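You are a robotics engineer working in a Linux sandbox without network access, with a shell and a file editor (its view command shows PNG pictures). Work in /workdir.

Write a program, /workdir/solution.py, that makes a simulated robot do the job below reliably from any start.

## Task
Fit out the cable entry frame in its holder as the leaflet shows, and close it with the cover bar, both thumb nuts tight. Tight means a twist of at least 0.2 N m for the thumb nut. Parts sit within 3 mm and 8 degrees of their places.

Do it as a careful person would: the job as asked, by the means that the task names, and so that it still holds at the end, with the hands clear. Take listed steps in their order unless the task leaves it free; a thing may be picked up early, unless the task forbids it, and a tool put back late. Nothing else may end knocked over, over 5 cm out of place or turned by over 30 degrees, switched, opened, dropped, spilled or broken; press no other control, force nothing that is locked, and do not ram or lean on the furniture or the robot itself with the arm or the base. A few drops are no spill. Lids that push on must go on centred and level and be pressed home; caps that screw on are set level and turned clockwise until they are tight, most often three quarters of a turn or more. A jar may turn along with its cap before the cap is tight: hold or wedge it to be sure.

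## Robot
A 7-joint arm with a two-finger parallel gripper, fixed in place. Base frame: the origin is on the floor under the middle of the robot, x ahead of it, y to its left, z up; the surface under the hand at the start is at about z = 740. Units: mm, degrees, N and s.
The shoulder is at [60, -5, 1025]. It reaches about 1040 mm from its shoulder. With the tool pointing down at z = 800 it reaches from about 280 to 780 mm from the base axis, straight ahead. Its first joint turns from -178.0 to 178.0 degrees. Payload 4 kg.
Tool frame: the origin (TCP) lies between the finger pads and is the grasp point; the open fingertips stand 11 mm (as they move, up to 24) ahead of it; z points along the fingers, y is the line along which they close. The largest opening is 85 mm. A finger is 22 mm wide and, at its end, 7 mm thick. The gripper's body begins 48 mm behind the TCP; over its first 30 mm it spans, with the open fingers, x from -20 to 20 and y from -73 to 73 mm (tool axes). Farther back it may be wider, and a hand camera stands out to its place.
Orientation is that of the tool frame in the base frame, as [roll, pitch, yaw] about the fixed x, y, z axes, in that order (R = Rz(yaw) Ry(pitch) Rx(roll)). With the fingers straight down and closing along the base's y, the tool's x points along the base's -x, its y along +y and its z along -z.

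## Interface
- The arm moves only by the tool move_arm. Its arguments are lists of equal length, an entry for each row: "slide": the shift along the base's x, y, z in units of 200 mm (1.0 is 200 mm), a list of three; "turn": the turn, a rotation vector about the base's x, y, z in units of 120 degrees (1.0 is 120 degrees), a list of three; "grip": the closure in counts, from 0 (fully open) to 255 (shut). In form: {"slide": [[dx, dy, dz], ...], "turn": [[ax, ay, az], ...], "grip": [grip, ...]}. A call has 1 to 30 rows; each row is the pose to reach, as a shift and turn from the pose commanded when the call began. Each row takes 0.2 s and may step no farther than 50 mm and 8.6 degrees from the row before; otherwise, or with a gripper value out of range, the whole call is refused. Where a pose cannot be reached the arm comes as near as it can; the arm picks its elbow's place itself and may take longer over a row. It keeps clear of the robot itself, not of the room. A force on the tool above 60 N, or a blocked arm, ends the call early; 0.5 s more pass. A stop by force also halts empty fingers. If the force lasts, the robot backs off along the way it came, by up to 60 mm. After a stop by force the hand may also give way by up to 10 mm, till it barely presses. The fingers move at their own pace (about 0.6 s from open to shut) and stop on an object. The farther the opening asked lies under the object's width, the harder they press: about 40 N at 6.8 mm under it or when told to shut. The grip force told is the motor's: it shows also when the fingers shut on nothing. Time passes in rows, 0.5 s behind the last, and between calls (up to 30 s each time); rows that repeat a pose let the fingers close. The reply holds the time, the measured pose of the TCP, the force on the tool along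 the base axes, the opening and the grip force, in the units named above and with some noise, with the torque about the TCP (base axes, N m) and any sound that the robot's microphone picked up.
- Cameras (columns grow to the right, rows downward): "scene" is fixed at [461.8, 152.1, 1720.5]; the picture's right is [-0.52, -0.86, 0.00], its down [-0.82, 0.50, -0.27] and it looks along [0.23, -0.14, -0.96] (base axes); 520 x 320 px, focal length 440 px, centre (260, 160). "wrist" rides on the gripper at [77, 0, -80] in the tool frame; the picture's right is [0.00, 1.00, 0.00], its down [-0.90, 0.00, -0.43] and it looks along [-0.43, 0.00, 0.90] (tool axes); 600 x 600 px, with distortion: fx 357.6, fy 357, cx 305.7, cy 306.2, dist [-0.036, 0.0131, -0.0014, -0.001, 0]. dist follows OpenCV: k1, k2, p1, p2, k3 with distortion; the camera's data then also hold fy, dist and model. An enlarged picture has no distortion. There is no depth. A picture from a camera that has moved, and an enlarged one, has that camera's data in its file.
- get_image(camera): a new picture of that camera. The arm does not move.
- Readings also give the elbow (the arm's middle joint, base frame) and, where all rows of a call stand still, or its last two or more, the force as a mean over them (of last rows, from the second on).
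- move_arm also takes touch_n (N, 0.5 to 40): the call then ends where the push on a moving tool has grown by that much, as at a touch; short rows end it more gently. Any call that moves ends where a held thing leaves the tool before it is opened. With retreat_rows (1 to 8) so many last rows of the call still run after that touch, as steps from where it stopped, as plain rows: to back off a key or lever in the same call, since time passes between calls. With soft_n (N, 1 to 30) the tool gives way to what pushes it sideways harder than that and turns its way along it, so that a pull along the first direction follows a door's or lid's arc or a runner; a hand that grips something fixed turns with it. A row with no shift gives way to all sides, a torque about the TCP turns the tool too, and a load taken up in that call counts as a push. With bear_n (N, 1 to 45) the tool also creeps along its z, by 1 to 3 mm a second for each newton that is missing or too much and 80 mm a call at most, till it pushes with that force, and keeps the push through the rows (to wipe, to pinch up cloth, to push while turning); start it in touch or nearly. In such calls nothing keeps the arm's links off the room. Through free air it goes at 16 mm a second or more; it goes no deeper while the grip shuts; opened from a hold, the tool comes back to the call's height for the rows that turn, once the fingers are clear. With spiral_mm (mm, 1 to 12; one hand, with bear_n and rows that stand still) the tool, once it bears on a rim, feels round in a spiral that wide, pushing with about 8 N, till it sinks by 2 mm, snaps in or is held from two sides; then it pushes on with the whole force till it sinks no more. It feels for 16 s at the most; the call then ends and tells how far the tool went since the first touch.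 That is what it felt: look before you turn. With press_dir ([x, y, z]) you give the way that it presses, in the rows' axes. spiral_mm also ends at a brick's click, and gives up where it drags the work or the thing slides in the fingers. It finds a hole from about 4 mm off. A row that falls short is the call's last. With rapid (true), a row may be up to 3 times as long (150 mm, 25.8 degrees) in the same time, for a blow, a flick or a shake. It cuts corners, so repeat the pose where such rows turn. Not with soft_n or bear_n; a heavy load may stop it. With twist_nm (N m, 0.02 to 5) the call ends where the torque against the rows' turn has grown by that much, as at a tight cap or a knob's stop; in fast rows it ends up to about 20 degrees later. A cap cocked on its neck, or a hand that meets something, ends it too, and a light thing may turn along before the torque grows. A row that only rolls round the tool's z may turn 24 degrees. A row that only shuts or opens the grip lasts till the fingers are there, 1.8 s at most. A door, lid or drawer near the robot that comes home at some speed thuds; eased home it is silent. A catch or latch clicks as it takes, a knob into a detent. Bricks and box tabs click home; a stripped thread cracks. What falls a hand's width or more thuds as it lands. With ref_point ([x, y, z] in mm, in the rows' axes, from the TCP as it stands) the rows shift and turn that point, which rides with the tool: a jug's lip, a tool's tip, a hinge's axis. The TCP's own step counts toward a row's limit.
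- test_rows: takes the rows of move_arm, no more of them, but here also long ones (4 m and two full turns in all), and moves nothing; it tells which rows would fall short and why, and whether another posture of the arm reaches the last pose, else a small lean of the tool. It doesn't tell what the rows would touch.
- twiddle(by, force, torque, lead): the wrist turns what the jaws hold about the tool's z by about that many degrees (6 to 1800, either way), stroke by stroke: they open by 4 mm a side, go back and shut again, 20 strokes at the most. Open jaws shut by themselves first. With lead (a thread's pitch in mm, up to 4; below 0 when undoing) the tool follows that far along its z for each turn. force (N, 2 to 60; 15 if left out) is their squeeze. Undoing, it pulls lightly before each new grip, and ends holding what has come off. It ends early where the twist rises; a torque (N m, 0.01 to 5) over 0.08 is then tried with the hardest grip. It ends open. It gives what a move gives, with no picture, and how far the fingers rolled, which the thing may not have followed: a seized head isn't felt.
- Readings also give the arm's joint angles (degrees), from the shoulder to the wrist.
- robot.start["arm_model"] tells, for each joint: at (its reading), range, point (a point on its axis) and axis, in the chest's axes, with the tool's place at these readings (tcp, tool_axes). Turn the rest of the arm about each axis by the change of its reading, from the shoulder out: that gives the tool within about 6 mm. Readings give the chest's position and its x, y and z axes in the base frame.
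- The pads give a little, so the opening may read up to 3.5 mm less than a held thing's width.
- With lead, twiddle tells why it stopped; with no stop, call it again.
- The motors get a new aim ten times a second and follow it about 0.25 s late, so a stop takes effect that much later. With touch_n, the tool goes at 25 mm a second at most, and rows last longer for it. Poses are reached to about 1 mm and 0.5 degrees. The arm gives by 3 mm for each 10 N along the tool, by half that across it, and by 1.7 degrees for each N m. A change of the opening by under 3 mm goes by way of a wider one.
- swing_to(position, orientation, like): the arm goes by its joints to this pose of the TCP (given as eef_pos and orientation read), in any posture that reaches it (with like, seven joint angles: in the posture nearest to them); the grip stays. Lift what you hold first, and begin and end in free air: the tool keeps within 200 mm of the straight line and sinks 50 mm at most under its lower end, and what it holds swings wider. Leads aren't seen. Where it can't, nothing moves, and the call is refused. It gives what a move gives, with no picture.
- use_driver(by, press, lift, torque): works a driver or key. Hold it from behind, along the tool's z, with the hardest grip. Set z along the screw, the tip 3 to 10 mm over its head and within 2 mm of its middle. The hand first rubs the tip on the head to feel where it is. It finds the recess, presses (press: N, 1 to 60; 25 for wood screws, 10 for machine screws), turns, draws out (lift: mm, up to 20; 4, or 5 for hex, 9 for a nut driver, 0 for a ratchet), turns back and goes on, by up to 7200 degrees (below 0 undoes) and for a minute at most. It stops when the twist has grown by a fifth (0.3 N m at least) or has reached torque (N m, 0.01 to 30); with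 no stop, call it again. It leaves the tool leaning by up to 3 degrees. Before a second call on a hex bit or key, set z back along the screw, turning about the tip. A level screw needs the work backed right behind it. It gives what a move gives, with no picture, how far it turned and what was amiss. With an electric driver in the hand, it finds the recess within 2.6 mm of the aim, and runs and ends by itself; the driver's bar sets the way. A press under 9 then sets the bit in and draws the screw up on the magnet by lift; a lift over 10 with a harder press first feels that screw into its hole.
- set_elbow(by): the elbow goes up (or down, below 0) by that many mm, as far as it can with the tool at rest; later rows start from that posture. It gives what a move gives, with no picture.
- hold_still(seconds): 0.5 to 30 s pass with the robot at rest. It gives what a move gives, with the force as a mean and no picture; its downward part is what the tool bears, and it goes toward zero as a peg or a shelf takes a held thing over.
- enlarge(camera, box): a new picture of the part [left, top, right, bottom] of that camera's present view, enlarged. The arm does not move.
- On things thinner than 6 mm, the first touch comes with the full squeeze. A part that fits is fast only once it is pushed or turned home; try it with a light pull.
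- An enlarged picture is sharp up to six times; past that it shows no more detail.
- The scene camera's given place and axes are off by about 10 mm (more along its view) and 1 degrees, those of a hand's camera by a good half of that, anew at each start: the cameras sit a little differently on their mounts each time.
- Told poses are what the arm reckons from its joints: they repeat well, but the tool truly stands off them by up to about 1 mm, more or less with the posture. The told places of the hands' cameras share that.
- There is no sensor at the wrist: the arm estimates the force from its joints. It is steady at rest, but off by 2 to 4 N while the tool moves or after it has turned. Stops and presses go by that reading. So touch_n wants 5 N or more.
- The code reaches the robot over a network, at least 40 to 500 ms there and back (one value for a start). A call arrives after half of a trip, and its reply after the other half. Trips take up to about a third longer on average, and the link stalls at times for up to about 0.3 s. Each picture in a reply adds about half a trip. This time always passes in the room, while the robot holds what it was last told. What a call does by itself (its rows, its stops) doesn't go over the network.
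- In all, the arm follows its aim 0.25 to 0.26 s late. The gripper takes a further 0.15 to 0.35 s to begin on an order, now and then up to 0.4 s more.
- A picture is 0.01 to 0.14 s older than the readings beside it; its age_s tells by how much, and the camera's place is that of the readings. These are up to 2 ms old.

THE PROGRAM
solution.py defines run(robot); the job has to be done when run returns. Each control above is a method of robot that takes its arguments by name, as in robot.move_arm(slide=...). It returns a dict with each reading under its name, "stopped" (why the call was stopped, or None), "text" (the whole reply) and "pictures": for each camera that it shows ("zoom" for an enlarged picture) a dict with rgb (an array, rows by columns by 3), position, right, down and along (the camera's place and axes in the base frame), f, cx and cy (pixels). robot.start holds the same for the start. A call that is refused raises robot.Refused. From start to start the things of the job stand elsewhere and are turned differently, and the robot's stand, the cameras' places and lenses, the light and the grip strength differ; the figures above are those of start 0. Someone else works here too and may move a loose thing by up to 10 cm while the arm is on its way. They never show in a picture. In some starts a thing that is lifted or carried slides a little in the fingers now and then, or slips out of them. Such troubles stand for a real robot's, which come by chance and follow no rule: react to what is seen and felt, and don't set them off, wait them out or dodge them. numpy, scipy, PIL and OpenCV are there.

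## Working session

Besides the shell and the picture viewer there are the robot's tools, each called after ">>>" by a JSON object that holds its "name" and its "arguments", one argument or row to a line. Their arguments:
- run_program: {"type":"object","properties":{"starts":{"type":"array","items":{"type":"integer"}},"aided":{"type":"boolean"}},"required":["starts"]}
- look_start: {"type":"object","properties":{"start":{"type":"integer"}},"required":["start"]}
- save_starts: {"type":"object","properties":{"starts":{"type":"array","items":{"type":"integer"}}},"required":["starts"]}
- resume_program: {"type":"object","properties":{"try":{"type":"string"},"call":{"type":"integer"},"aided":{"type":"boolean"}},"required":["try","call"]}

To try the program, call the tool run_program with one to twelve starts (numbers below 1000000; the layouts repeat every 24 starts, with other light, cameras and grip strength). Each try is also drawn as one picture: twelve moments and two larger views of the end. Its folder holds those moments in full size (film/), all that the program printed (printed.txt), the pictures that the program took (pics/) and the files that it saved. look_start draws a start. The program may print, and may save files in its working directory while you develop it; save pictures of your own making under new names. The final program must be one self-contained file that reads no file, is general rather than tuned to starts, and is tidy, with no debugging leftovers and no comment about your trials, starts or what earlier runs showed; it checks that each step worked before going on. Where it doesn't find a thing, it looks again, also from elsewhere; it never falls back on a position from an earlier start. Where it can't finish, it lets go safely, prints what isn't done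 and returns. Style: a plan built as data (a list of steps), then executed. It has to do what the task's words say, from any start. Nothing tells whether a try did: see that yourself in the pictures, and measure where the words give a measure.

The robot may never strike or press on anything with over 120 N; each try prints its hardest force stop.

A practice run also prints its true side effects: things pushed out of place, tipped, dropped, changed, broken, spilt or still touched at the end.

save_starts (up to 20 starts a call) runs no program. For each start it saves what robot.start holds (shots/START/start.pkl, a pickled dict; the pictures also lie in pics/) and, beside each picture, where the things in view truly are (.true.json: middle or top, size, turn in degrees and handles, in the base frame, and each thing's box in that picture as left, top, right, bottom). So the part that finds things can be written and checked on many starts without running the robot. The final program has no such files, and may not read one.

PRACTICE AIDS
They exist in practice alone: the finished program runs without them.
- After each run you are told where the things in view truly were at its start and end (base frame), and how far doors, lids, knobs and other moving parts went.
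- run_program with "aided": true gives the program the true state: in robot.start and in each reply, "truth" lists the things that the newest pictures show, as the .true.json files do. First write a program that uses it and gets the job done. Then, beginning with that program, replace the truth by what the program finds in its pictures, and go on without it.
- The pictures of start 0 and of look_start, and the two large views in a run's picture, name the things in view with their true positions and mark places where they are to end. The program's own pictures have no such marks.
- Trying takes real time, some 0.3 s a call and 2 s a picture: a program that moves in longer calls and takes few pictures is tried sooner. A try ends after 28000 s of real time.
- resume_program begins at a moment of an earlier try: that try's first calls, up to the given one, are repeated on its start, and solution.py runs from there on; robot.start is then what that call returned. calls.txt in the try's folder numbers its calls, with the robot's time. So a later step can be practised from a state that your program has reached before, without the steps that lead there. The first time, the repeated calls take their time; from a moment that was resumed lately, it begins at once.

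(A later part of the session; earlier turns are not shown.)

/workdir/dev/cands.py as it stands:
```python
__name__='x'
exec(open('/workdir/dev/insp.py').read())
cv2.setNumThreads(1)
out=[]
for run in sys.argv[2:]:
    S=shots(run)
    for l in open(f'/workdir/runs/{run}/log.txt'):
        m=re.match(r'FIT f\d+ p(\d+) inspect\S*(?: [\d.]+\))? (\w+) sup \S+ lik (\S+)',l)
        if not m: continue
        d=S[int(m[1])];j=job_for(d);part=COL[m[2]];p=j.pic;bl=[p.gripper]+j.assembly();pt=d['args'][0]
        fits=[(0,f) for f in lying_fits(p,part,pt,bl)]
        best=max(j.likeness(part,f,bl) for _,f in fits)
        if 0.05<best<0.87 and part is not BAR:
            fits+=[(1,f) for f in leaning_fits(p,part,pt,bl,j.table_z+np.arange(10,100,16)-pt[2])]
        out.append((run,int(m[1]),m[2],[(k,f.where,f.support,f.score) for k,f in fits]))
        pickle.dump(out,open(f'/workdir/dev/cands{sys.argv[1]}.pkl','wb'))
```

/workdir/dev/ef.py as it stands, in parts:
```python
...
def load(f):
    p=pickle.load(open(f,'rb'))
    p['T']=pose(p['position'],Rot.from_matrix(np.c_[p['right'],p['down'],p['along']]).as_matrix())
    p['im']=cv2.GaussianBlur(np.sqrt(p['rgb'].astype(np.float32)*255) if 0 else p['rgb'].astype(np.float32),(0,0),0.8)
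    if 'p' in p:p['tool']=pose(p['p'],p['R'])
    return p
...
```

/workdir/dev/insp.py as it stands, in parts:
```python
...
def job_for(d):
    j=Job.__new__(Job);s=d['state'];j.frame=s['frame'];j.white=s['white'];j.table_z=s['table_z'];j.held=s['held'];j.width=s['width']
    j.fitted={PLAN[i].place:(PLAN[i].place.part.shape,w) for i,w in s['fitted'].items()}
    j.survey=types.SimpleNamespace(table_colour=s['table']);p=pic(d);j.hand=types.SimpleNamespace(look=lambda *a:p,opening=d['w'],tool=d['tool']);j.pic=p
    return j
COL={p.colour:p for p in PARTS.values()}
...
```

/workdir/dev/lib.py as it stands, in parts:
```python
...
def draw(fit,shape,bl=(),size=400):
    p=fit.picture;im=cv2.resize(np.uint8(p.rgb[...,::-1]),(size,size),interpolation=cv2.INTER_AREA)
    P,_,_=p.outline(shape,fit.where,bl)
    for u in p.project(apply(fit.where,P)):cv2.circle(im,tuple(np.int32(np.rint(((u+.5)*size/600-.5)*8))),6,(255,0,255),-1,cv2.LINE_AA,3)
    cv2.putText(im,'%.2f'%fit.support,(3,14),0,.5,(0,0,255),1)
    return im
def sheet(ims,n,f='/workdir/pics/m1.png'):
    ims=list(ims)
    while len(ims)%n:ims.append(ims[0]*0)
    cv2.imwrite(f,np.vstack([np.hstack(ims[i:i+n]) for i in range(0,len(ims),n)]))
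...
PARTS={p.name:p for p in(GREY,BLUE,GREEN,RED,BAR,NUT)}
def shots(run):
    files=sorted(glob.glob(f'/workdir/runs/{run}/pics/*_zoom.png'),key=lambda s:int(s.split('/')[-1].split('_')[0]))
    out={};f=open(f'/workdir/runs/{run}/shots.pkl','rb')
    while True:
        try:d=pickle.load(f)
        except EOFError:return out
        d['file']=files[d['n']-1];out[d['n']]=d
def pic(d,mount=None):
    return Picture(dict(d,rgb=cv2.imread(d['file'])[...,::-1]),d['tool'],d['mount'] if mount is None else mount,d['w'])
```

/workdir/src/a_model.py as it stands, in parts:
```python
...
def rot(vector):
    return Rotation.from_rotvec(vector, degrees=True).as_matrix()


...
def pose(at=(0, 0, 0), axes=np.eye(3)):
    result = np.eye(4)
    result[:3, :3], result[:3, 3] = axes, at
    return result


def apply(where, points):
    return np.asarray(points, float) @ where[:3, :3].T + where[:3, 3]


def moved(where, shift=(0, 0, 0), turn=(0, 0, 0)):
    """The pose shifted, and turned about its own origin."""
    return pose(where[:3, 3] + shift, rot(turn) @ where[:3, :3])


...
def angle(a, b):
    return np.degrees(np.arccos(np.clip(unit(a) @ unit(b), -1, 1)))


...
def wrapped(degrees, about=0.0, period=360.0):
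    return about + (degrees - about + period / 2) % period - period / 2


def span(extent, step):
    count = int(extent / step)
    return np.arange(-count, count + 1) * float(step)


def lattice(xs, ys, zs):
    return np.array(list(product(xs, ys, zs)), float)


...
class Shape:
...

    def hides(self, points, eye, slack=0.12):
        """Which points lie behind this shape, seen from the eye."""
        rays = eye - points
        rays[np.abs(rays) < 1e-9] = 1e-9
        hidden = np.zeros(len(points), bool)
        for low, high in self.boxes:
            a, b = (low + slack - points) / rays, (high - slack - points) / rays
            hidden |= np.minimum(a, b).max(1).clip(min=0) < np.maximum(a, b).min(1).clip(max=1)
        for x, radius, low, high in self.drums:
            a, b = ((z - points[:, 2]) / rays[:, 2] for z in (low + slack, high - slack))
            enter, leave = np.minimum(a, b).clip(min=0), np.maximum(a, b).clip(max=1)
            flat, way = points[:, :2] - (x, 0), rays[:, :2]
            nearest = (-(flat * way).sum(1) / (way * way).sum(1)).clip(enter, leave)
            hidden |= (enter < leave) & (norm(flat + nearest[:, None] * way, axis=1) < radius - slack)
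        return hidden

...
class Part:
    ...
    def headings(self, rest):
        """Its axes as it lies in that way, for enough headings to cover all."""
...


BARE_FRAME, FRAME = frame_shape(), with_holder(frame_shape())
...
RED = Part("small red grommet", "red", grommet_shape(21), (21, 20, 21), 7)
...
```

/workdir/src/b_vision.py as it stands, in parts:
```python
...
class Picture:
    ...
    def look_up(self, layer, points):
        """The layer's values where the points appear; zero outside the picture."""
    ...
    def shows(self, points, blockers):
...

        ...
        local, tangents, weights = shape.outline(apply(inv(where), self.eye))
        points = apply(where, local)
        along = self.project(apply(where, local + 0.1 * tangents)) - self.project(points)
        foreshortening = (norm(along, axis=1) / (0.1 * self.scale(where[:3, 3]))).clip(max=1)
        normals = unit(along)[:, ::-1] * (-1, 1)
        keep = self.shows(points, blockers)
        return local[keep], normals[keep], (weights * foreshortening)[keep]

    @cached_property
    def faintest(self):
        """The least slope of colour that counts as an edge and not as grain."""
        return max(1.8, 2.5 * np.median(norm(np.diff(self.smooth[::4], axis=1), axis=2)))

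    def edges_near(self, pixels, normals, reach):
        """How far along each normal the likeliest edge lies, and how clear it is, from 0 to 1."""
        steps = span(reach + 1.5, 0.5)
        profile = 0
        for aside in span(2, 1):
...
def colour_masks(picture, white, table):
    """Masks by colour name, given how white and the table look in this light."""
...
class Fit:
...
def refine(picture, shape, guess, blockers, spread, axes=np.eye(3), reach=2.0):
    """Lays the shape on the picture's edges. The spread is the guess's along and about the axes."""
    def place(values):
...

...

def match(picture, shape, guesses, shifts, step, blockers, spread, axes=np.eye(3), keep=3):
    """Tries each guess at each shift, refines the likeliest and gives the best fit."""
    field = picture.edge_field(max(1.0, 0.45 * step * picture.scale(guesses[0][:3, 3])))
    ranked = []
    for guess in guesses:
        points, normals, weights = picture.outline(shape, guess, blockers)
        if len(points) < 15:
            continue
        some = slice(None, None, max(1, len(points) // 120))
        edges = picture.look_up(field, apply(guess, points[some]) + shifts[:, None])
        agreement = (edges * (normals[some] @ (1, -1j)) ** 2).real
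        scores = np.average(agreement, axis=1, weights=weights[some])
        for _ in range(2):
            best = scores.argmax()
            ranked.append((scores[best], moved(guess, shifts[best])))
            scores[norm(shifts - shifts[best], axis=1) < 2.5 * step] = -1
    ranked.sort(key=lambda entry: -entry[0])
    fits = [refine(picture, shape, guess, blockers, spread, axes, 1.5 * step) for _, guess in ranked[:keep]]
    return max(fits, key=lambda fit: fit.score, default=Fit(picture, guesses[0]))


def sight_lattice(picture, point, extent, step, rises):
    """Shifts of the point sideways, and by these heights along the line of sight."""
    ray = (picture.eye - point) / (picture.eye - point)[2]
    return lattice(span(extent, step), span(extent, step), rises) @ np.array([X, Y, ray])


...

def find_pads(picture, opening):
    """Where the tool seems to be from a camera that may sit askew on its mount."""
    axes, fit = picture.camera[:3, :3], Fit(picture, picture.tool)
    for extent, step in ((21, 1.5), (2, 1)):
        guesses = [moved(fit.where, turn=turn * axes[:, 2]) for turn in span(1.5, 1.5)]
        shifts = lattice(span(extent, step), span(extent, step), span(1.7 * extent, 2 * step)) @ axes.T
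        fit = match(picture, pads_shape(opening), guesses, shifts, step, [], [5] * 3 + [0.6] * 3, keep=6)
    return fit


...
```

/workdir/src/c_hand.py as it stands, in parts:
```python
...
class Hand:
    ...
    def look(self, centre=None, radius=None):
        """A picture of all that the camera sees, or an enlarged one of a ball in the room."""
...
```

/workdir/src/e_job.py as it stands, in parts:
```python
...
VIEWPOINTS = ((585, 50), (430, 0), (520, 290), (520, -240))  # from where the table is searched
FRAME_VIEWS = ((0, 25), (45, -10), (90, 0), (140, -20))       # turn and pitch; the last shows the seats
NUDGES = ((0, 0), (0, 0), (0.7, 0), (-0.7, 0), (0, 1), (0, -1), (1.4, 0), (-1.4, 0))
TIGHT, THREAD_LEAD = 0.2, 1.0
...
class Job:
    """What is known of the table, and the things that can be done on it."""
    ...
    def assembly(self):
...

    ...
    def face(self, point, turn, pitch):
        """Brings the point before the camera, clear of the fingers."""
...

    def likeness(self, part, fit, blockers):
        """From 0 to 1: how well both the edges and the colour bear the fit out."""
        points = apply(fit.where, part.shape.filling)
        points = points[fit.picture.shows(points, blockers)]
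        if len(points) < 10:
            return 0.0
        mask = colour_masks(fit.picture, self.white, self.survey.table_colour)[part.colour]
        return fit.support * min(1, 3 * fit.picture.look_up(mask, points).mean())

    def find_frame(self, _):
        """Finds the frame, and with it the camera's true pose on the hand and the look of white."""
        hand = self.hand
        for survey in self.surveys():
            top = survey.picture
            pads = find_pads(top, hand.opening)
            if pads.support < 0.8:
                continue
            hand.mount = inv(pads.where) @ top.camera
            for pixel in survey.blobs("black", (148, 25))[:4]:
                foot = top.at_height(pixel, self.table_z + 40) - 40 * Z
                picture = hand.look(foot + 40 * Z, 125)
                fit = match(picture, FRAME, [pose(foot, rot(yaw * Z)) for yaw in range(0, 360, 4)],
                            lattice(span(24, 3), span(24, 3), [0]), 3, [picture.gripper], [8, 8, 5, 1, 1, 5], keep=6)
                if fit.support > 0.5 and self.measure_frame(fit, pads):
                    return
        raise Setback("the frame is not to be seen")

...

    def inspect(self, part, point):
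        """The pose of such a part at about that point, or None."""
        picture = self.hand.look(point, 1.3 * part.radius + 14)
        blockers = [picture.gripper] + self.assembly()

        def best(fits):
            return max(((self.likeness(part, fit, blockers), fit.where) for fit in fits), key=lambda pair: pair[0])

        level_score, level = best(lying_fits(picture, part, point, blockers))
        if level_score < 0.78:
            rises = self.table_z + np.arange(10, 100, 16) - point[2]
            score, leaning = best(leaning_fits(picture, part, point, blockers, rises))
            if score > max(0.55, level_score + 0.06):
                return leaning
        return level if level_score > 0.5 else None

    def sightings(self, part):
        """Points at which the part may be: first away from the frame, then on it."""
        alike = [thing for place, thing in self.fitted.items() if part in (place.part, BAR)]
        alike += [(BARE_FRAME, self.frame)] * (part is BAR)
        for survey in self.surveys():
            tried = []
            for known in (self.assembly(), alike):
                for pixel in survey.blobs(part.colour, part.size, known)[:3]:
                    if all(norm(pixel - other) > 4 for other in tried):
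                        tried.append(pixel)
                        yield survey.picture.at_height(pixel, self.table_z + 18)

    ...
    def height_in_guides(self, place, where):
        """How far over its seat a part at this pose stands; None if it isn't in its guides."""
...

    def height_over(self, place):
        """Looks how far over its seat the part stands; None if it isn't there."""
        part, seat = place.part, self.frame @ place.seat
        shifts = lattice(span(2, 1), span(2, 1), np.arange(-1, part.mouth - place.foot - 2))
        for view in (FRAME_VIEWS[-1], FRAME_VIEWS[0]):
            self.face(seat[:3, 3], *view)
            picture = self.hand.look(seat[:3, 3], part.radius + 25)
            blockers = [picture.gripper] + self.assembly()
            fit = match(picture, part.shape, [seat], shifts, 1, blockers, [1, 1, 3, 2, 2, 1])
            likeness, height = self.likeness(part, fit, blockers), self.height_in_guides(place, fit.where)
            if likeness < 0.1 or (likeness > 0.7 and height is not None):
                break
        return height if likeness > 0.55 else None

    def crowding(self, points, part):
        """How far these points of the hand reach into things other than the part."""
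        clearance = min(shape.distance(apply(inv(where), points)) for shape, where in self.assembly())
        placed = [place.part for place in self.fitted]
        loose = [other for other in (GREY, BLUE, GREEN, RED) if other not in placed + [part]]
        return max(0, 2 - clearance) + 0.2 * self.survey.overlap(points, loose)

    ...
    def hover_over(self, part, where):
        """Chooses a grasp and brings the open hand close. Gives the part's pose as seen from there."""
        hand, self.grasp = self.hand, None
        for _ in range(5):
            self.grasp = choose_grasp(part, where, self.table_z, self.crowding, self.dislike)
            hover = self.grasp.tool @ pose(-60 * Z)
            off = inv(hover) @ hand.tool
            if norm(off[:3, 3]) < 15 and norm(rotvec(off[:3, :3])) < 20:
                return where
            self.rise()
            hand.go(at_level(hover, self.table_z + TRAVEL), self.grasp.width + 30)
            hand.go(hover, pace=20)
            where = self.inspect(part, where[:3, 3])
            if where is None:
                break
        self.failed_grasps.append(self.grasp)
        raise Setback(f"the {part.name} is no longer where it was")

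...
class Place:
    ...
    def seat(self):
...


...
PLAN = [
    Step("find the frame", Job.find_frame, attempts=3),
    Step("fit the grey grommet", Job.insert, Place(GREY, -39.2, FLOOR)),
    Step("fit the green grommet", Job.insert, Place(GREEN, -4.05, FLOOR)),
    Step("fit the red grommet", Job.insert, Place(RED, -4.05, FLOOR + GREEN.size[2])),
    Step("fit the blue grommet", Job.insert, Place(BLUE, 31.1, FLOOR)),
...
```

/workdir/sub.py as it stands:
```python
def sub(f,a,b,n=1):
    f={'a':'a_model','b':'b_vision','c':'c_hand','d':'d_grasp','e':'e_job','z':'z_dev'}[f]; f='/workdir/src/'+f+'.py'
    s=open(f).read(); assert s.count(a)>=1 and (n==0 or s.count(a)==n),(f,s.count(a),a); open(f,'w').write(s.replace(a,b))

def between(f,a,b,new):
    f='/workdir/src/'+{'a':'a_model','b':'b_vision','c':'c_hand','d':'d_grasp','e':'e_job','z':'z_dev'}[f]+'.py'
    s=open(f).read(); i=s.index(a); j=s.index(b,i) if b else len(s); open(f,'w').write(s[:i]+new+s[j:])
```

```bash
cd /workdir && cat > dev/cands2.py <<'EOF'
__name__='x'
exec(open('/workdir/dev/insp.py').read())
def cover(p,part,w,masks,bl):
    r=part.radius+4;st=r/30
    pts=w[:3,3]+lattice(span(r,st),span(r,st),[0])@p.camera[:3,:3].T
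    pts=pts[p.shows(pts,bl)]
    if len(pts)<10: return 0,0,0
    beh,eye=apply(inv(w),2*pts-p.eye),apply(inv(w),p.eye)
    core,ins,near=(part.shape.hides(beh,eye,s) for s in (1,-1,-4))
    c=p.look_up(masks[part.colour],pts);t=p.look_up(masks['table'],pts)
    return c[core].sum()/max(1,core.sum()),c[near&~ins].sum()/max(1,(near&~ins).sum()),t[core].sum()/max(1,core.sum())
rows=[];SS={}
for k in '01':
  for run,n,col,fits in pickle.load(open(f'/workdir/dev/cands{k}.pkl','rb')):
    S=SS.get(run) or SS.setdefault(run,shots(run));d=S[n];j=job_for(d);part=COL[col];p=j.pic;bl=[p.gripper]+j.assembly()
    masks=colour_masks(p,j.white,j.survey.table_colour);T=d['truth'].get(part.name,[])
    for kind,w,sup,sc in fits:
        x=min(T,key=lambda x:norm(w[:3,3]-x['centre'])) if T else dict(centre=[0,0,0],tilt=0,yaw=0)
        e=norm(w[:3,3]-x['centre']);t=angle(w[:3,2],Z)
        te=abs(t-x['tilt']) if part.round else abs(abs(wrapped(t,0,180))-abs(wrapped(x['tilt'],0,180)))
        rows.append((run,n,col,kind,e,te,sup,sc,*cover(p,part,w,masks,bl),apply(w,part.shape.points)[:,2].min()-j.table_z,x['tilt'],p.eye[2]>1100))
pickle.dump(rows,open('/workdir/dev/rows.pkl','wb'))
EOF
while pgrep -f dev/cands.py >/dev/null; do sleep 5; done; cat /tmp/c?.log; python3 dev/cands2.py; python3 - <<'EOF'
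import pickle,numpy as np
np.set_printoptions(precision=2,suppress=True,linewidth=170)
R=pickle.load(open('/workdir/dev/rows.pkl','rb'))
for col in ('grey','green','red','blue','black','brass'):
    G=np.array([r[6:12] for r in R if r[2]==col and r[4]<3.5 and r[5]<5 and r[6]>.5])
    print(col,len(G),'sup sc in spill table low')
    for q in (0,10,50,90,100):print('  ',q,np.percentile(G,q,axis=0))
EOF
```

```text
Still running in the background as job /tmp/bash_jobs.1000/c4f34327174c (pid 4644).
```

```bash
cd /workdir && pgrep -af cands.py | cut -c1-100; python3 -c "
import pickle
for k in '01':
    o=pickle.load(open(f'dev/cands{k}.pkl','rb'));print(len(o),o[-1][:3])"
```

```text
159 ('019_start14', 91, 'blue')
129 ('019_start16', 92, 'brass')
```

```bash
sleep 200; cat /tmp/bash_jobs.1000/c4f34327174c/std*; pgrep -af cands | cut -c1-140
```

```text
(no output)
```

```bash
cat /tmp/bash_jobs.1000/c4f34327174c/std*; pgrep -af cands | cut -c1-140; cd /workdir; python3 -c "
import pickle
for k in '01':
    o=pickle.load(open(f'dev/cands{k}.pkl','rb'));print(len(o),o[-1][:3])"; grep -c inspect runs/019_start14/log.txt
```

```text
173 ('019_start14', 111, 'blue')
129 ('019_start16', 92, 'brass')
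44
```

```bash
kill 4623; sleep 120; cat /tmp/bash_jobs.1000/c4f34327174c/std*
```

```text
grey 36 sup sc in spill table low
   0 [ 0.86  0.71  0.63  0.    0.   -3.57]
   10 [ 0.9   0.76  0.75  0.    0.   -0.54]
   50 [0.98 0.85 0.95 0.   0.   0.61]
   90 [1.   0.91 1.   0.   0.04 1.05]
   100 [1.   0.93 1.   0.07 0.09 1.82]
green 33 sup sc in spill table low
   0 [ 0.85  0.78  0.69  0.    0.   -1.76]
   10 [ 0.9   0.79  1.    0.    0.   -1.34]
   50 [0.93 0.83 1.   0.   0.   0.46]
   90 [ 0.97  0.88  1.    0.    0.   44.62]
   100 [ 0.98  0.92  1.    0.    0.   55.72]
red 57 sup sc in spill table low
   0 [ 0.68  0.65  0.39  0.    0.   -3.77]
   10 [ 0.89  0.79  1.    0.    0.   -0.87]
   50 [0.92 0.85 1.   0.   0.   0.2 ]
   90 [0.99 0.9  1.   0.   0.   1.09]
   100 [1.   0.92 1.   0.   0.   2.73]
blue 66 sup sc in spill table low
   0 [ 0.74  0.59  0.97  0.    0.   -2.22]
   10 [0.83 0.71 0.98 0.   0.   0.15]
   50 [0.95 0.84 1.   0.   0.   1.81]
   90 [ 0.99  0.87  1.    0.    0.   11.79]
   100 [ 1.    0.89  1.    0.05  0.   25.12]
black 25 sup sc in spill table low
   0 [ 0.87  0.74  0.97  0.    0.   -2.48]
   10 [ 0.92  0.8   0.98  0.    0.   -0.21]
   50 [ 0.99  0.88  0.99  0.04  0.   12.82]
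   90 [ 1.    0.92  1.    0.09  0.02 16.55]
   100 [ 1.    0.93  1.    0.2   0.02 17.96]
brass 65 sup sc in spill table low
   0 [ 0.93  0.87  0.89  0.    0.   -3.57]
   10 [ 0.98  0.87  0.97  0.    0.   -0.53]
   50 [1.   0.89 0.99 0.   0.   7.13]
   90 [1.   0.92 1.   0.   0.   8.31]
   100 [ 1.    0.94  1.    0.    0.   76.98]
```

```bash
cd /workdir && python3 - <<'EOF'
import pickle,numpy as np,collections
np.set_printoptions(precision=2,suppress=True,linewidth=170)
R=pickle.load(open('/workdir/dev/rows.pkl','rb'))
G=collections.defaultdict(list)
for r in R:G[r[:3]].append(r)
good=lambda r:r[4]<3.5 and r[5]<5
print('wrong fits with support>.74: run n col kind | err terr | sup sc in spill table low | truetilt high')
for k,rs in G.items():
    w=[r for r in rs if not good(r) and r[6]>.74]
    if w:
        r=max(w,key=lambda r:r[6]);g=[x for x in rs if good(x)]
        print(k[0][:3]+k[0][9:],k[1],k[2],r[3],np.array(r[4:6]),np.array(r[6:12]),r[12],int(r[13]),'good',np.array(max(g,key=lambda r:r[6])[6:8]) if g else None)
EOF
```

```text
wrong fits with support>.74: run n col kind | err terr | sup sc in spill table low | truetilt high
02222 9 grey 1 [ 5.19 12.04] [ 0.98  0.81  1.    0.22  0.   -4.72] 0 1 good [0.86 0.78]
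02222 31 red 0 [24.82 88.54] [  0.78   0.65   0.94   0.01   0.05 -23.45] 0 1 good [0.92 0.84]
02222 32 red 0 [ 7.41 88.41] [ 0.76  0.7   0.98  0.01  0.   -6.67] 0 0 good [0.91 0.83]
02222 36 red 1 [12.17 63.58] [ 0.82  0.69  0.98  0.26  0.01 -7.99] 26 1 good [0.99 0.87]
02222 37 red 1 [68.28 49.06] [ 0.75  0.7   0.2   0.    0.35 38.63] 26 0 good None
02222 40 red 1 [ 4.64 63.6 ] [0.79 0.67 0.97 0.2  0.01 6.72] 26 1 good [0.99 0.87]
02222 41 red 1 [27.74 44.66] [  0.86   0.78   0.96   0.44   0.03 -24.47] 26 0 good [0.99 0.89]
02222 42 red 1 [11.02 43.25] [ 0.79  0.72  0.9   0.19  0.07 -8.55] 26 0 good [0.93 0.86]
02222 45 red 1 [24.   53.42] [ 0.76  0.69  0.41  0.19  0.   24.77] 29 1 good None
02222 46 red 1 [13.18 25.92] [0.85 0.78 0.3  0.29 0.17 8.77] 29 0 good None
02222 47 red 1 [47.98 50.67] [ 0.76  0.7   0.4   0.02  0.21 49.23] 29 0 good None
02222 48 red 1 [15.4 28.5] [ 0.84  0.77  0.27  0.27  0.17 12.13] 29 0 good None
02222 51 red 1 [11.73 62.73] [ 0.74  0.69  0.81  0.35  0.07 -3.11] 25 1 good [0.94 0.81]
02222 52 red 1 [ 3.06 40.84] [ 0.93  0.84  1.    0.1   0.   -1.28] 25 0 good None
02222 53 red 1 [ 7.27 58.87] [ 0.82  0.75  0.97  0.01  0.   -3.65] 25 0 good [0.87 0.82]
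02222 56 red 1 [73.59 62.72] [  0.89   0.79   1.     0.39   0.   -67.44] 25 1 good [1.   0.87]
02222 57 red 1 [10.77 64.03] [ 0.9   0.86  0.95  0.03  0.02 -6.75] 25 0 good None
02222 58 red 1 [ 2.88 41.32] [ 0.85  0.79  1.    0.14  0.   -2.04] 25 0 good None
02222 59 red 1 [ 8.62 63.03] [ 0.9   0.84  0.96  0.    0.03 -5.81] 25 0 good [0.96 0.83]
02219 11 grey 1 [13.6   3.79] [  0.9    0.83   0.87   0.19   0.   -17.91] 90 1 good [0.86 0.8 ]
02219 15 grey 0 [172.85  89.63] [ 0.98  0.87  0.87  0.    0.   -0.1 ] 90 1 good None
02219 16 grey 0 [172.58  89.93] [1.   0.91 0.78 0.   0.   0.25] 90 0 good None
02219 32 red 0 [ 7.88 87.79] [ 0.76  0.69  0.97  0.01  0.03 -7.52] 0 0 good [0.92 0.88]
02219 36 red 0 [18.7   0.41] [ 0.94  0.82  1.    0.    0.   17.53] 90 1 good [0.91 0.78]
02219 37 red 0 [ 2.77 89.59] [0.75 0.58 1.   0.   0.   1.43] 90 0 good [0.99 0.91]
02219 38 red 0 [7.92 0.91] [0.81 0.66 1.   0.   0.   6.11] 90 0 good [0.99 0.92]
02219 42 red 0 [12.03 89.45] [ 0.8   0.72  0.93  0.    0.02 10.49] 180 1 good [0.94 0.83]
02219 43 red 0 [ 7.27 87.2 ] [ 0.75  0.68  0.95  0.01  0.   -7.77] 180 0 good [0.92 0.87]
02219 47 red 0 [23.07 89.4 ] [  0.88   0.78   0.96   0.     0.   -23.61] 180 1 good [0.93 0.79]
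02219 58 blue 1 [12.54 22.43] [0.85 0.73 1.   0.22 0.   5.32] 0 1 good [0.74 0.59]
02219 70 black 0 [7.69 5.74] [0.84 0.73 0.95 0.01 0.04 9.93] 171 1 good None
02219 73 black 0 [6.84 7.19] [0.81 0.72 0.95 0.01 0.04 2.56] 171 1 good None
02219 76 black 0 [9.69 5.24] [ 0.82  0.74  0.98  0.02  0.01 -2.66] 171 1 good None
02219 80 black 0 [410.72   5.79] [ 0.99  0.92  1.    0.    0.   -0.45] 172 1 good None
02219 81 black 0 [411.41   6.42] [ 0.96  0.86  1.    0.    0.   -3.71] 172 0 good None
02219 93 brass 0 [ 32.44 179.24] [ 0.8   0.6   0.94  0.    0.04 28.9 ] 180 1 good [0.99 0.9 ]
02219 98 brass 0 [15.13 50.23] [ 0.77  0.64  0.91  0.18  0.   -5.01] 0 1 good [0.99 0.9 ]
02219 102 brass 0 [14.58 50.35] [ 0.76  0.62  0.91  0.18  0.   -4.65] 0 1 good [0.99 0.89]
02219 103 brass 0 [ 6.27 46.93] [0.75 0.55 0.93 0.14 0.   3.98] 0 0 good [1.   0.88]
02219 117 brass 0 [ 5.97 42.13] [ 0.8   0.69  0.9   0.07  0.05 -2.99] 0 1 good [1.   0.92]
02217 22 green 0 [60.73 53.66] [0.9  0.8  0.   0.   0.   1.12] 36 1 good [0.91 0.81]
02217 27 green 1 [55.25  7.5 ] [0.86 0.69 0.   0.   0.   0.57] 36 1 good [0.9  0.83]
02217 35 red 0 [ 3.65 89.66] [0.78 0.68 0.95 0.   0.02 3.83] 0 1 good [0.87 0.79]
02217 36 red 0 [ 8.21 88.21] [ 0.77  0.69  0.98  0.01  0.02 -6.61] 0 0 good [0.89 0.84]
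02217 40 red 0 [ 9.85 88.44] [ 0.87  0.77  0.95  0.    0.01 -8.76] 0 1 good [0.92 0.83]
02217 53 blue 0 [8.89 5.44] [ 0.91  0.79  0.93  0.09  0.   -2.86] 96 1 good None
02217 55 blue 0 [15.05  3.31] [0.75 0.6  0.96 0.   0.03 9.94] 96 0 good [0.98 0.88]
02217 56 blue 1 [ 6.4  57.71] [  0.79   0.66   0.98   0.51   0.   -13.33] 96 0 good [1.   0.87]
02217 58 blue 1 [ 9.79 54.94] [  0.78   0.66   0.98   0.58   0.   -20.61] 96 0 good [0.99 0.86]
02217 61 blue 0 [8.92 5.49] [ 0.92  0.79  0.93  0.1   0.   -2.88] 96 1 good None
02217 77 black 0 [3.58 1.54] [0.98 0.9  0.99 0.06 0.   4.14] 0 1 good None
02217 85 brass 0 [16.41 50.37] [ 0.82  0.67  0.9   0.18  0.   -5.32] 0 1 good [1.   0.92]
02217 86 brass 0 [ 6.39 44.84] [0.77 0.63 0.92 0.15 0.   3.77] 0 0 good [1.   0.89]
02217 90 brass 0 [ 9.1  46.22] [0.84 0.72 0.92 0.15 0.   2.01] 0 1 good [1.   0.92]
02217 101 brass 1 [1.63 9.01] [ 1.    0.91  0.96  0.    0.   77.79] 0 1 good None
02217 106 brass 1 [2.14 8.25] [ 1.    0.91  0.96  0.    0.   78.52] 0 1 good None
01913 29 red 0 [ 6.5  88.95] [ 0.8   0.71  0.95  0.01  0.03 -6.49] 0 0 good [0.9  0.84]
01913 45 black 0 [5.73 4.31] [ 0.87  0.79  0.98  0.01  0.02 20.28] 0 0 good None
01913 60 brass 0 [  2.28 179.71] [ 0.79  0.69  0.96  0.    0.   -0.36] 180 1 good [0.97 0.87]
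01913 65 brass 0 [10.89 47.7 ] [0.82 0.7  0.91 0.16 0.   0.83] 0 1 good [1.   0.91]
01913 76 brass 0 [4.16 0.99] [0.99 0.92 1.   0.   0.   3.83] 90 1 good None
01914 39 red 0 [14.02  1.35] [  0.78   0.68   1.     0.     0.   -13.3 ] 90 1 good [0.99 0.91]
01914 40 red 0 [ 8.26 89.51] [ 0.75  0.66  0.98  0.01  0.   -5.35] 90 0 good [0.89 0.83]
01914 45 red 0 [ 6.78 88.81] [ 0.76  0.66  0.97  0.01  0.02 -6.12] 0 0 good [0.9  0.85]
01914 82 blue 1 [18.83 43.53] [0.83 0.69 0.74 0.36 0.07 0.14] 61 0 good [0.97 0.86]
01914 83 blue 1 [12.86 22.62] [0.83 0.7  0.99 0.27 0.01 3.73] 61 0 good [0.97 0.85]
01914 87 blue 1 [13.8 29.7] [0.8  0.7  0.97 0.25 0.02 0.66] 61 0 good [0.97 0.86]
01914 88 blue 1 [19.15 44.18] [ 0.86  0.73  0.85  0.19  0.06 19.32] 61 0 good [0.96 0.84]
01914 89 blue 1 [20.32 44.46] [ 0.87  0.72  0.81  0.2   0.06 20.6 ] 61 0 good [0.96 0.85]
01914 90 blue 1 [16.97 44.01] [ 0.81  0.68  0.87  0.19  0.05 18.2 ] 61 0 good [0.97 0.85]
01914 91 blue 1 [17.1  44.52] [ 0.82  0.69  0.86  0.19  0.06 18.06] 61 0 good [0.99 0.86]
01914 94 blue 0 [21.55 28.78] [ 0.77  0.73  1.    0.01  0.   -2.25] 61 1 good [1.   0.86]
01914 95 blue 1 [18.37 36.35] [ 0.79  0.68  0.75  0.36  0.06 -1.71] 61 0 good [0.95 0.81]
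01914 96 blue 1 [17.8  28.59] [ 0.82  0.7   0.96  0.19  0.01 -4.8 ] 61 0 good [0.94 0.81]
01914 97 blue 1 [12.97 34.01] [0.82 0.66 0.97 0.26 0.01 2.82] 61 0 good [0.97 0.85]
01914 98 blue 1 [20.58 44.11] [ 0.85  0.73  0.82  0.19  0.07 21.12] 61 0 good [0.94 0.84]
01914 99 blue 1 [17.84 28.58] [ 0.81  0.7   0.97  0.21  0.01 -4.59] 61 0 good [0.95 0.83]
01914 103 blue 1 [17.43 36.26] [0.8  0.68 0.75 0.41 0.07 4.57] 61 0 good [0.97 0.8 ]
01914 104 blue 1 [17.53 28.76] [ 0.8   0.69  0.96  0.2   0.01 -4.41] 61 0 good [0.94 0.82]
01914 105 blue 1 [13.17 32.45] [0.81 0.69 0.97 0.28 0.01 1.86] 61 0 good [0.96 0.85]
01914 106 blue 1 [16.24 44.27] [ 0.82  0.7   0.89  0.19  0.04 16.39] 61 0 good [0.96 0.84]
01914 107 blue 1 [18.9  44.23] [ 0.83  0.7   0.73  0.35  0.08 -0.04] 61 0 good [0.97 0.85]
01914 111 blue 1 [12.84 32.28] [0.81 0.7  0.97 0.26 0.02 2.93] 61 0 good [0.98 0.86]
01914 112 blue 1 [14.02 21.71] [ 0.81  0.69  0.98  0.23  0.01 10.88] 61 0 good [0.97 0.84]
02218 32 red 0 [ 7.51 88.32] [ 0.75  0.67  0.97  0.01  0.01 -5.75] 0 0 good [0.89 0.85]
02218 36 red 0 [20.    0.65] [ 0.77  0.69  1.    0.    0.   19.08] 90 1 good [0.95 0.79]
02218 37 red 0 [4.17 0.07] [0.94 0.8  1.   0.   0.   2.95] 90 0 good [0.94 0.85]
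02218 41 red 0 [16.28  0.16] [ 0.88  0.78  1.    0.    0.   15.74] 90 1 good [0.93 0.81]
02218 42 red 0 [ 1.09 88.03] [ 0.75  0.62  1.    0.    0.   -1.33] 90 0 good [0.99 0.91]
02218 63 black 0 [4.36 1.26] [ 0.98  0.89  1.    0.23  0.   10.55] 0 1 good None
02220 26 red 0 [ 6.85 88.78] [ 0.86  0.78  0.98  0.01  0.01 -7.03] 0 0 good [0.89 0.85]
02220 30 red 0 [17.47  1.47] [  0.9    0.82   1.     0.     0.   -17.14] 90 1 good [0.98 0.92]
02220 31 red 0 [ 8.5  87.81] [ 0.8   0.72  0.98  0.01  0.   -6.4 ] 90 0 good [0.9  0.84]
02220 36 red 0 [ 7.19 88.53] [ 0.78  0.74  0.98  0.    0.   -7.11] 0 0 good [0.89 0.84]
02220 43 blue 1 [4.68 9.79] [ 0.9   0.76  1.    0.3   0.   -1.14] 0 1 good [0.8  0.65]
02220 65 brass 0 [ 9.72 48.83] [ 0.8   0.68  0.9   0.18  0.   -0.19] 0 1 good [1.   0.92]
02220 68 brass 0 [11.32 47.87] [ 0.81  0.68  0.91  0.19  0.   -1.96] 0 1 good [1.   0.92]
02221 14 grey 1 [ 9.18 12.76] [0.87 0.77 1.   0.01 0.   4.83] 0 1 good [0.87 0.71]
02221 33 red 1 [ 8.93 63.2 ] [ 0.89  0.76  1.    0.13  0.   -9.46] 0 1 good [0.87 0.78]
02221 51 brass 0 [14.2  50.45] [ 0.79  0.65  0.9   0.16  0.   -2.38] 0 1 good [1.   0.92]
02221 54 brass 0 [ 9.3  46.86] [0.82 0.7  0.91 0.15 0.   1.96] 0 1 good [0.99 0.92]
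02221 65 brass 0 [15.34 50.09] [ 0.81  0.66  0.9   0.17  0.   -4.16] 0 1 good [1.   0.92]
01915 25 green 0 [7.05 0.8 ] [ 0.81  0.63  1.    0.    0.   -6.7 ] 90 1 good [0.98 0.92]
01915 39 red 0 [ 6.27 88.97] [ 0.8   0.71  0.95  0.01  0.04 -6.21] 0 0 good [0.9  0.82]
01915 47 blue 1 [ 9.52 36.01] [ 0.77  0.65  1.    0.15  0.01 -1.24] 0 0 good [0.83 0.78]
01915 62 brass 0 [16.01 50.8 ] [ 0.82  0.67  0.91  0.18  0.   -4.7 ] 0 1 good [1.   0.92]
01915 65 brass 0 [16.42 50.82] [ 0.79  0.65  0.91  0.18  0.   -5.16] 0 1 good [1.   0.92]
01915 66 brass 0 [ 7.04 45.94] [0.76 0.62 0.92 0.16 0.   4.35] 0 0 good [0.99 0.88]
01915 79 brass 0 [10.05  0.28] [0.96 0.86 1.   0.   0.   9.17] 180 1 good None
01916 30 red 0 [18.36  2.05] [  0.81   0.75   1.     0.     0.   -18.19] 90 1 good [0.95 0.87]
01916 43 blue 1 [3.98 6.15] [1.   0.83 1.   0.25 0.   1.72] 0 1 good [0.85 0.73]
01916 51 black 0 [5.96 2.42] [0.98 0.89 1.   0.02 0.   8.39] 0 1 good None
01916 54 black 0 [3.68 2.62] [0.83 0.74 0.99 0.05 0.   5.39] 169 1 good None
01916 62 brass 0 [3.83 0.24] [1.   0.92 0.99 0.   0.   4.82] 0 1 good None
01916 65 brass 0 [3.78 0.3 ] [ 1.    0.92  1.    0.    0.   -3.16] 0 1 good None
01916 68 brass 0 [10.23 47.81] [ 0.8   0.7   0.91  0.11  0.07 -7.18] 0 1 good [0.99 0.93]
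01916 71 brass 0 [ 9.66 47.99] [ 0.8   0.7   0.91  0.12  0.07 -6.21] 0 1 good [0.99 0.92]
01916 86 brass 0 [ 7.94 45.53] [0.79 0.69 0.91 0.16 0.   2.08] 0 1 good [1.   0.91]
01916 91 brass 0 [9.46 0.45] [0.98 0.9  0.96 0.   0.   8.67] 0 1 good None
```

```bash
cd /workdir && rm -rf src_v2 && cp -r src src_v2 && python3 - <<'EOF'
from sub import *
sub('b','''def match(picture, shape, guesses, shifts, step, blockers, spread, axes=np.eye(3), keep=3):
    """Tries each guess at each shift, refines the likeliest and gives the best fit."""''',
'''def match(picture, shape, guesses, shifts, step, blockers, spread, axes=np.eye(3), keep=3,
          merit=lambda fit: fit.score):
    """Tries each guess at each shift, refines the likeliest and gives the best fit."""''')
sub('b','return max(fits, key=lambda fit: fit.score, default','return max(fits, key=merit, default')
between('b','def sight_lattice','def find_pads','''class Search:
    """The search for a part in an enlarged picture, given a mask of the part's colour."""

    def __init__(self, picture, part, mask, frame, fitted):
        self.picture, self.part, self.mask, self.table_z = picture, part, mask, frame[2, 3]
        self.blockers = [picture.gripper, (FRAME, frame), *fitted]
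        self.backdrop = [picture.gripper, (BARE_FRAME, frame), *fitted]  # these may have the part's colour

    def plausibility(self, where):
        """From 0 to 1: whether the colour fills the part and ends with it, and the table leaves room for it."""
        picture, shape, radius = self.picture, self.part.shape, self.part.radius + 4
        across = span(radius, radius / 30)
        points = where[:3, 3] + lattice(across, across, [0]) @ picture.camera[:3, :3].T
        points = points[picture.shows(points, self.blockers)]
        behind = 2 * points - picture.eye
        within, rim, around = (shape.hides(apply(inv(where), behind), apply(inv(where), picture.eye), slack)
                               for slack in (1, -1, -4))
        around &= ~rim & picture.shows(behind, self.backdrop)
        coloured = picture.look_up(self.mask, points)
        filled, spilt = (coloured[region].sum() / max(region.sum(), 40) for region in (within, around))
        sunk = self.table_z - apply(where, shape.points)[:, 2].min()
        return min(1, filled / 0.6) * (1 - spilt) * (1 - np.clip(0.03 * (sunk - 3), 0, 0.5))

    def likeness(self, fit):
        return fit.support * self.plausibility(fit.where)

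    def merit(self, fit):
        return fit.score * self.plausibility(fit.where)

    def near(self, guesses, extent, step, rises, tilt, keep):
        """The best fit beside the guesses, and at these heights over them along the line of sight."""
        ray = self.picture.eye - guesses[0][:3, 3]
        shifts = lattice(span(extent, step), span(extent, step), rises) @ np.array([X, Y, ray / ray[2]])
        return match(self.picture, self.part.shape, guesses, shifts, step, self.blockers,
                     [5, 5, max(5, tilt), tilt, tilt, 10], keep=keep, merit=self.merit)

    def level_fits(self, point):
        """Fits near the point for each way in which the part can lie level."""
        for rest in self.part.rests:
            guesses = [pose(point, axes) for axes in self.part.headings(rest)]
            fit = self.near(guesses, 9, 1.5, span(10, 10), tilt=1, keep=3)
            yield from (fit, self.near([fit.where], 3, 1, span(12, 4), tilt=1, keep=6))

    def tilted_fit(self, where):
        guesses = [moved(where, turn=turn) for turn in lattice(span(12, 6), span(12, 6), span(5, 5))]
        return self.near(guesses, 3, 1, span(12, 4), tilt=10, keep=6)

    def leaning_fits(self, point):
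        """Fits from a slower search, for a part that may lie on other things or lean on them."""
        part, rises = self.part, self.table_z + np.arange(10, 100, 16) - point[2]
        tilts = [rot(tilt) for tilt in lattice(span(45, 15), span(45, 15), [0])
                 if norm(tilt) < (25 if part.round else 46)]
        for rest in part.rests:
            guesses = [pose(point, tilt @ axes) for axes in part.headings(rest)[::2] for tilt in tilts]
            fit = self.near(guesses, max(10, part.radius / 2), max(2, part.radius / 20), rises, tilt=10, keep=20)
            yield from (fit, self.tilted_fit(fit.where))

    def locate(self, point, hints):
        """The part's pose near the point, or None. Hints are poses that it may have."""
        level = max(self.level_fits(point), key=self.merit)
        fits = [level, *map(self.tilted_fit, hints)]
        if 0.1 < max(map(self.likeness, fits)) < 0.83:
            fits += [self.tilted_fit(level.where), *self.leaning_fits(point)]
        best = max(fits, key=lambda fit: self.merit(fit) + 0.06 * (fit is level))
        return best.where if self.likeness(best) > 0.5 else None


''')
between('a','''    @cached_property
    def filling''','    def hides','')
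between('e','    def likeness','    def find_frame','''    def search(self, part, point, radius):
        picture = self.hand.look(point, radius)
        mask = colour_masks(picture, self.white, self.survey.table_colour)[part.colour]
        return Search(picture, part, mask, self.frame, self.fitted.values())

''')
between('e','    def inspect','    def sightings','''    def inspect(self, part, point, *hints):
        """The pose of such a part at about that point, or None."""
        return self.search(part, point, 1.3 * part.radius + 14).locate(point, hints)

''')
sub('e','where = self.inspect(part, where[:3, 3])','where = self.inspect(part, where[:3, 3], where)')
between('e','        for view in (FRAME_VIEWS[-1], FRAME_VIEWS[0]):','    def crowding','''        for view in SEAT_VIEWS:
            self.face(seat[:3, 3], *view)
            search = self.search(part, seat[:3, 3], part.radius + 25)
            fit = match(search.picture, part.shape, [seat], shifts, 1, search.blockers, [1, 1, 3, 2, 2, 1],
                        merit=search.merit)
            likeness, height = search.likeness(fit), self.height_in_guides(place, fit.where)
            if likeness < 0.3 or (likeness > 0.7 and height is not None):
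                break
        return height if likeness > 0.6 else None

''')
sub('e','''FRAME_VIEWS = ((0, 25), (45, -10), (90, 0), (140, -20))       # turn and pitch; the last shows the seats
''','''FRAME_VIEWS = ((0, 25), (45, -10), (90, 0), (140, -20))       # turn and pitch of the hand
SEAT_VIEWS = ((140, -20), (-140, -20))
''')
EOF
cat > dev/insp.py <<'EOF'
# offline: re-run inspect on recorded pictures
exec(open('/workdir/dev/lib.py').read())
import re,types
cv2.setNumThreads(1)
def job_for(d):
    j=Job.__new__(Job);s=d['state'];j.frame=s['frame'];j.white=s['white'];j.table_z=s['table_z'];j.held=s['held'];j.width=s['width']
    j.fitted={PLAN[i].place:(PLAN[i].place.part.shape,w) for i,w in s['fitted'].items()}
    j.survey=types.SimpleNamespace(table_colour=s['table']);p=pic(d);j.hand=types.SimpleNamespace(look=lambda *a:p,opening=d['w'],tool=d['tool']);j.pic=p
    return j
COL={p.colour:p for p in PARTS.values()}
if __name__=='__main__':
    ims=[];N=0
    for spec in sys.argv[1:]:
        run,*only=spec.split(':');S=shots(run);prev=None
        for l in open(f'/workdir/runs/{run}/log.txt'):
            m=re.match(r'FIT f\d+ p(\d+) inspect\S*(?: [\d.]+\))? (\w+) sup \S+ lik (\S+)',l)
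            if not m or (only and m[1] not in only and m[2] not in only): continue
            d=S[int(m[1])];j=job_for(d);part=COL[m[2]];t=time.time();pt=d['args'][0];N+=1
            h=[prev[1]] if prev and prev[0]==int(m[1])-1 and prev[1] is not None and j.pic.eye[2]<1100 else []
            w=j.inspect(part,h[0][:3,3] if h else pt,*h);t=time.time()-t;prev=(int(m[1]),w)
            bl=[j.pic.gripper]+j.assembly();T=d['truth'].get(part.name,[])
            if w is None: print(run,m[1],m[2],'old',m[3],'None %.0fs'%t,[int(norm(pt-x['centre'])) for x in T],flush=True);continue
            f=refine(j.pic,part.shape,w,bl,[1e-3]*6,reach=.5)
            x=min(T,key=lambda x:norm(w[:3,3]-x['centre'])) if T else dict(centre=0,tilt=0);tl=angle(w[:3,2],Z)
            te=abs(tl-x['tilt']) if part.round else abs(abs(wrapped(tl,0,180))-abs(wrapped(x['tilt'],0,180)))
            if only or te>4 or norm(w[:3,3]-x['centre'])>(3 if h else 5):
                ims.append(draw(f,part.shape,bl))
                print(run,m[1],m[2],'h'*len(h),'old',m[3],'new %.2f'%j.search(part,0,0).likeness(f),'%.0fs'%t,(w[:3,3]-x['centre']).round(),'tilt %.0f'%tl,x['tilt'],flush=True)
    print(N,'looked at')
    if ims:sheet(ims[:16],4)
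EOF
export OMP_NUM_THREADS=1 OPENBLAS_NUM_THREADS=1
python3 dev/insp.py 022_start22 022_start19 019_start13 > /tmp/c0.log 2>&1 &
python3 dev/insp.py 022_start17 022_start20 022_start21 019_start16 > /tmp/c1.log 2>&1 ; wait; cat /tmp/c?.log
```

```text
Still running in the background as job /tmp/bash_jobs.1000/823ebc1bbdba (pid 6071).
```

```bash
cat /tmp/c?.log
```

```text
022_start22 16 green old 0.00 None 6s [70]
022_start22 37 red h old 0.75 new 0.51 29s [16. -8. -5.] tilt 83 26
022_start22 45 red  old 0.73 new 0.75 26s [ 5. -6. 77.] tilt 89 29
022_start22 46 red old 0.62 None 3s [18]
022_start22 47 red  old 0.72 new 0.59 30s [ 4. -1.  1.] tilt 90 29
022_start22 48 red h old 0.57 new 0.56 31s [ 5. -0.  0.] tilt 90 29
022_start22 57 red h old 0.90 new 0.96 5s [0. 0. 1.] tilt 31 25
022_start19 15 grey  old 0.98 new 0.98 5s [-117.  -50. -117.] tilt 0 90
022_start19 16 grey h old 1.00 new 1.00 5s [-117.  -50. -116.] tilt 0 90
022_start19 36 red  old 0.94 new 0.94 3s [ 1.  2. 19.] tilt 90 90
022_start19 70 black  old 0.84 new 0.84 4s [-3. -6.  3.] tilt 3 171
022_start19 80 black  old 0.99 new 0.99 3s [-320. -229. -118.] tilt 2 172
022_start19 81 black h old 0.96 new 0.95 5s [-320. -229. -120.] tilt 1 172
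019_start13 45 black h old 0.92 new 0.85 5s [-1. -0.  6.] tilt 4 0
94 looked at
022_start17 23 green old 0.00 None 1s [54]
022_start17 53 blue  old 0.91 new 0.84 3s [-3.  0. -8.] tilt 91 96
022_start17 61 blue  old 0.92 new 0.83 56s [-3.  0. -8.] tilt 91 96
022_start17 101 brass  old 1.00 new 0.95 25s [0. 1. 2.] tilt 8 0
022_start17 106 brass  old 1.00 new 0.91 25s [ 0. -0.  2.] tilt 8 0
022_start20 58 black h old 1.00 new 1.00 6s [0. 1. 3.] tilt 2 0
019_start16 31 red old 0.55 None 35s [2]
019_start16 51 black  old 0.98 new 0.95 4s [ 2.  1. -6.] tilt 2 0
019_start16 55 black h old 0.91 new 0.92 5s [ 0. -0.  2.] tilt 17 169
019_start16 63 brass h old 1.00 new 0.83 6s [0. 2. 4.] tilt 0 0
019_start16 91 brass  old 0.98 new 0.79 4s [-2.  1.  9.] tilt 0 0
106 looked at
```

```bash
cd /workdir && cat > /tmp/v.py <<'EOF'
__name__='x'
exec(open('/workdir/dev/insp.py').read())
ims=[]
for run,n in (('019_start16',31),('022_start22',45),('022_start17',101),('019_start16',63)):
    d=shots(run)[n];ims.append(cv2.resize(cv2.imread(d['file']),(350,350)));print(d['truth'].get('thumb nut') if n>60 else d['truth'].get(RED.name))
sheet(ims,4)
EOF
python3 /tmp/v.py | cut -c1-400
```

```text
[{'name': 'small red grommet', 'centre': [591.0, -58.0, 750.0], 'size': [21.0, 20.0, 21.0], 'yaw': 82.0, 'tilt': 90, 'foot_top_z': [740.0, 761.0]}]
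[{'name': 'small red grommet', 'centre': [636.0, 83.0, 754.0], 'size': [21.0, 20.0, 21.0], 'yaw': 57.0, 'tilt': 29, 'foot_top_z': [740.0, 769.0]}]
[{'name': 'thumb nut', 'centre': [690.0, 116.0, 824.0], 'size': [26.0, 26.0, 15.0], 'yaw': -130.0, 'tilt': 0, 'foot_top_z': [817.0, 832.0]}, {'name': 'thumb nut', 'centre': [697.0, 65.0, 824.0], 'size': [26.0, 26.0, 15.0], 'yaw': -102.0, 'tilt': 0, 'foot_top_z': [817.0, 832.0]}]
[{'name': 'thumb nut', 'centre': [733.0, -120.0, 755.0], 'size': [26.0, 26.0, 15.0], 'yaw': -119.0, 'tilt': 0, 'foot_top_z': [748.0, 763.0]}, {'name': 'thumb nut', 'centre': [706.0, -169.0, 755.0], 'size': [26.0, 26.0, 15.0], 'yaw': -119.0, 'tilt': 0, 'foot_top_z': [748.0, 763.0]}]
```

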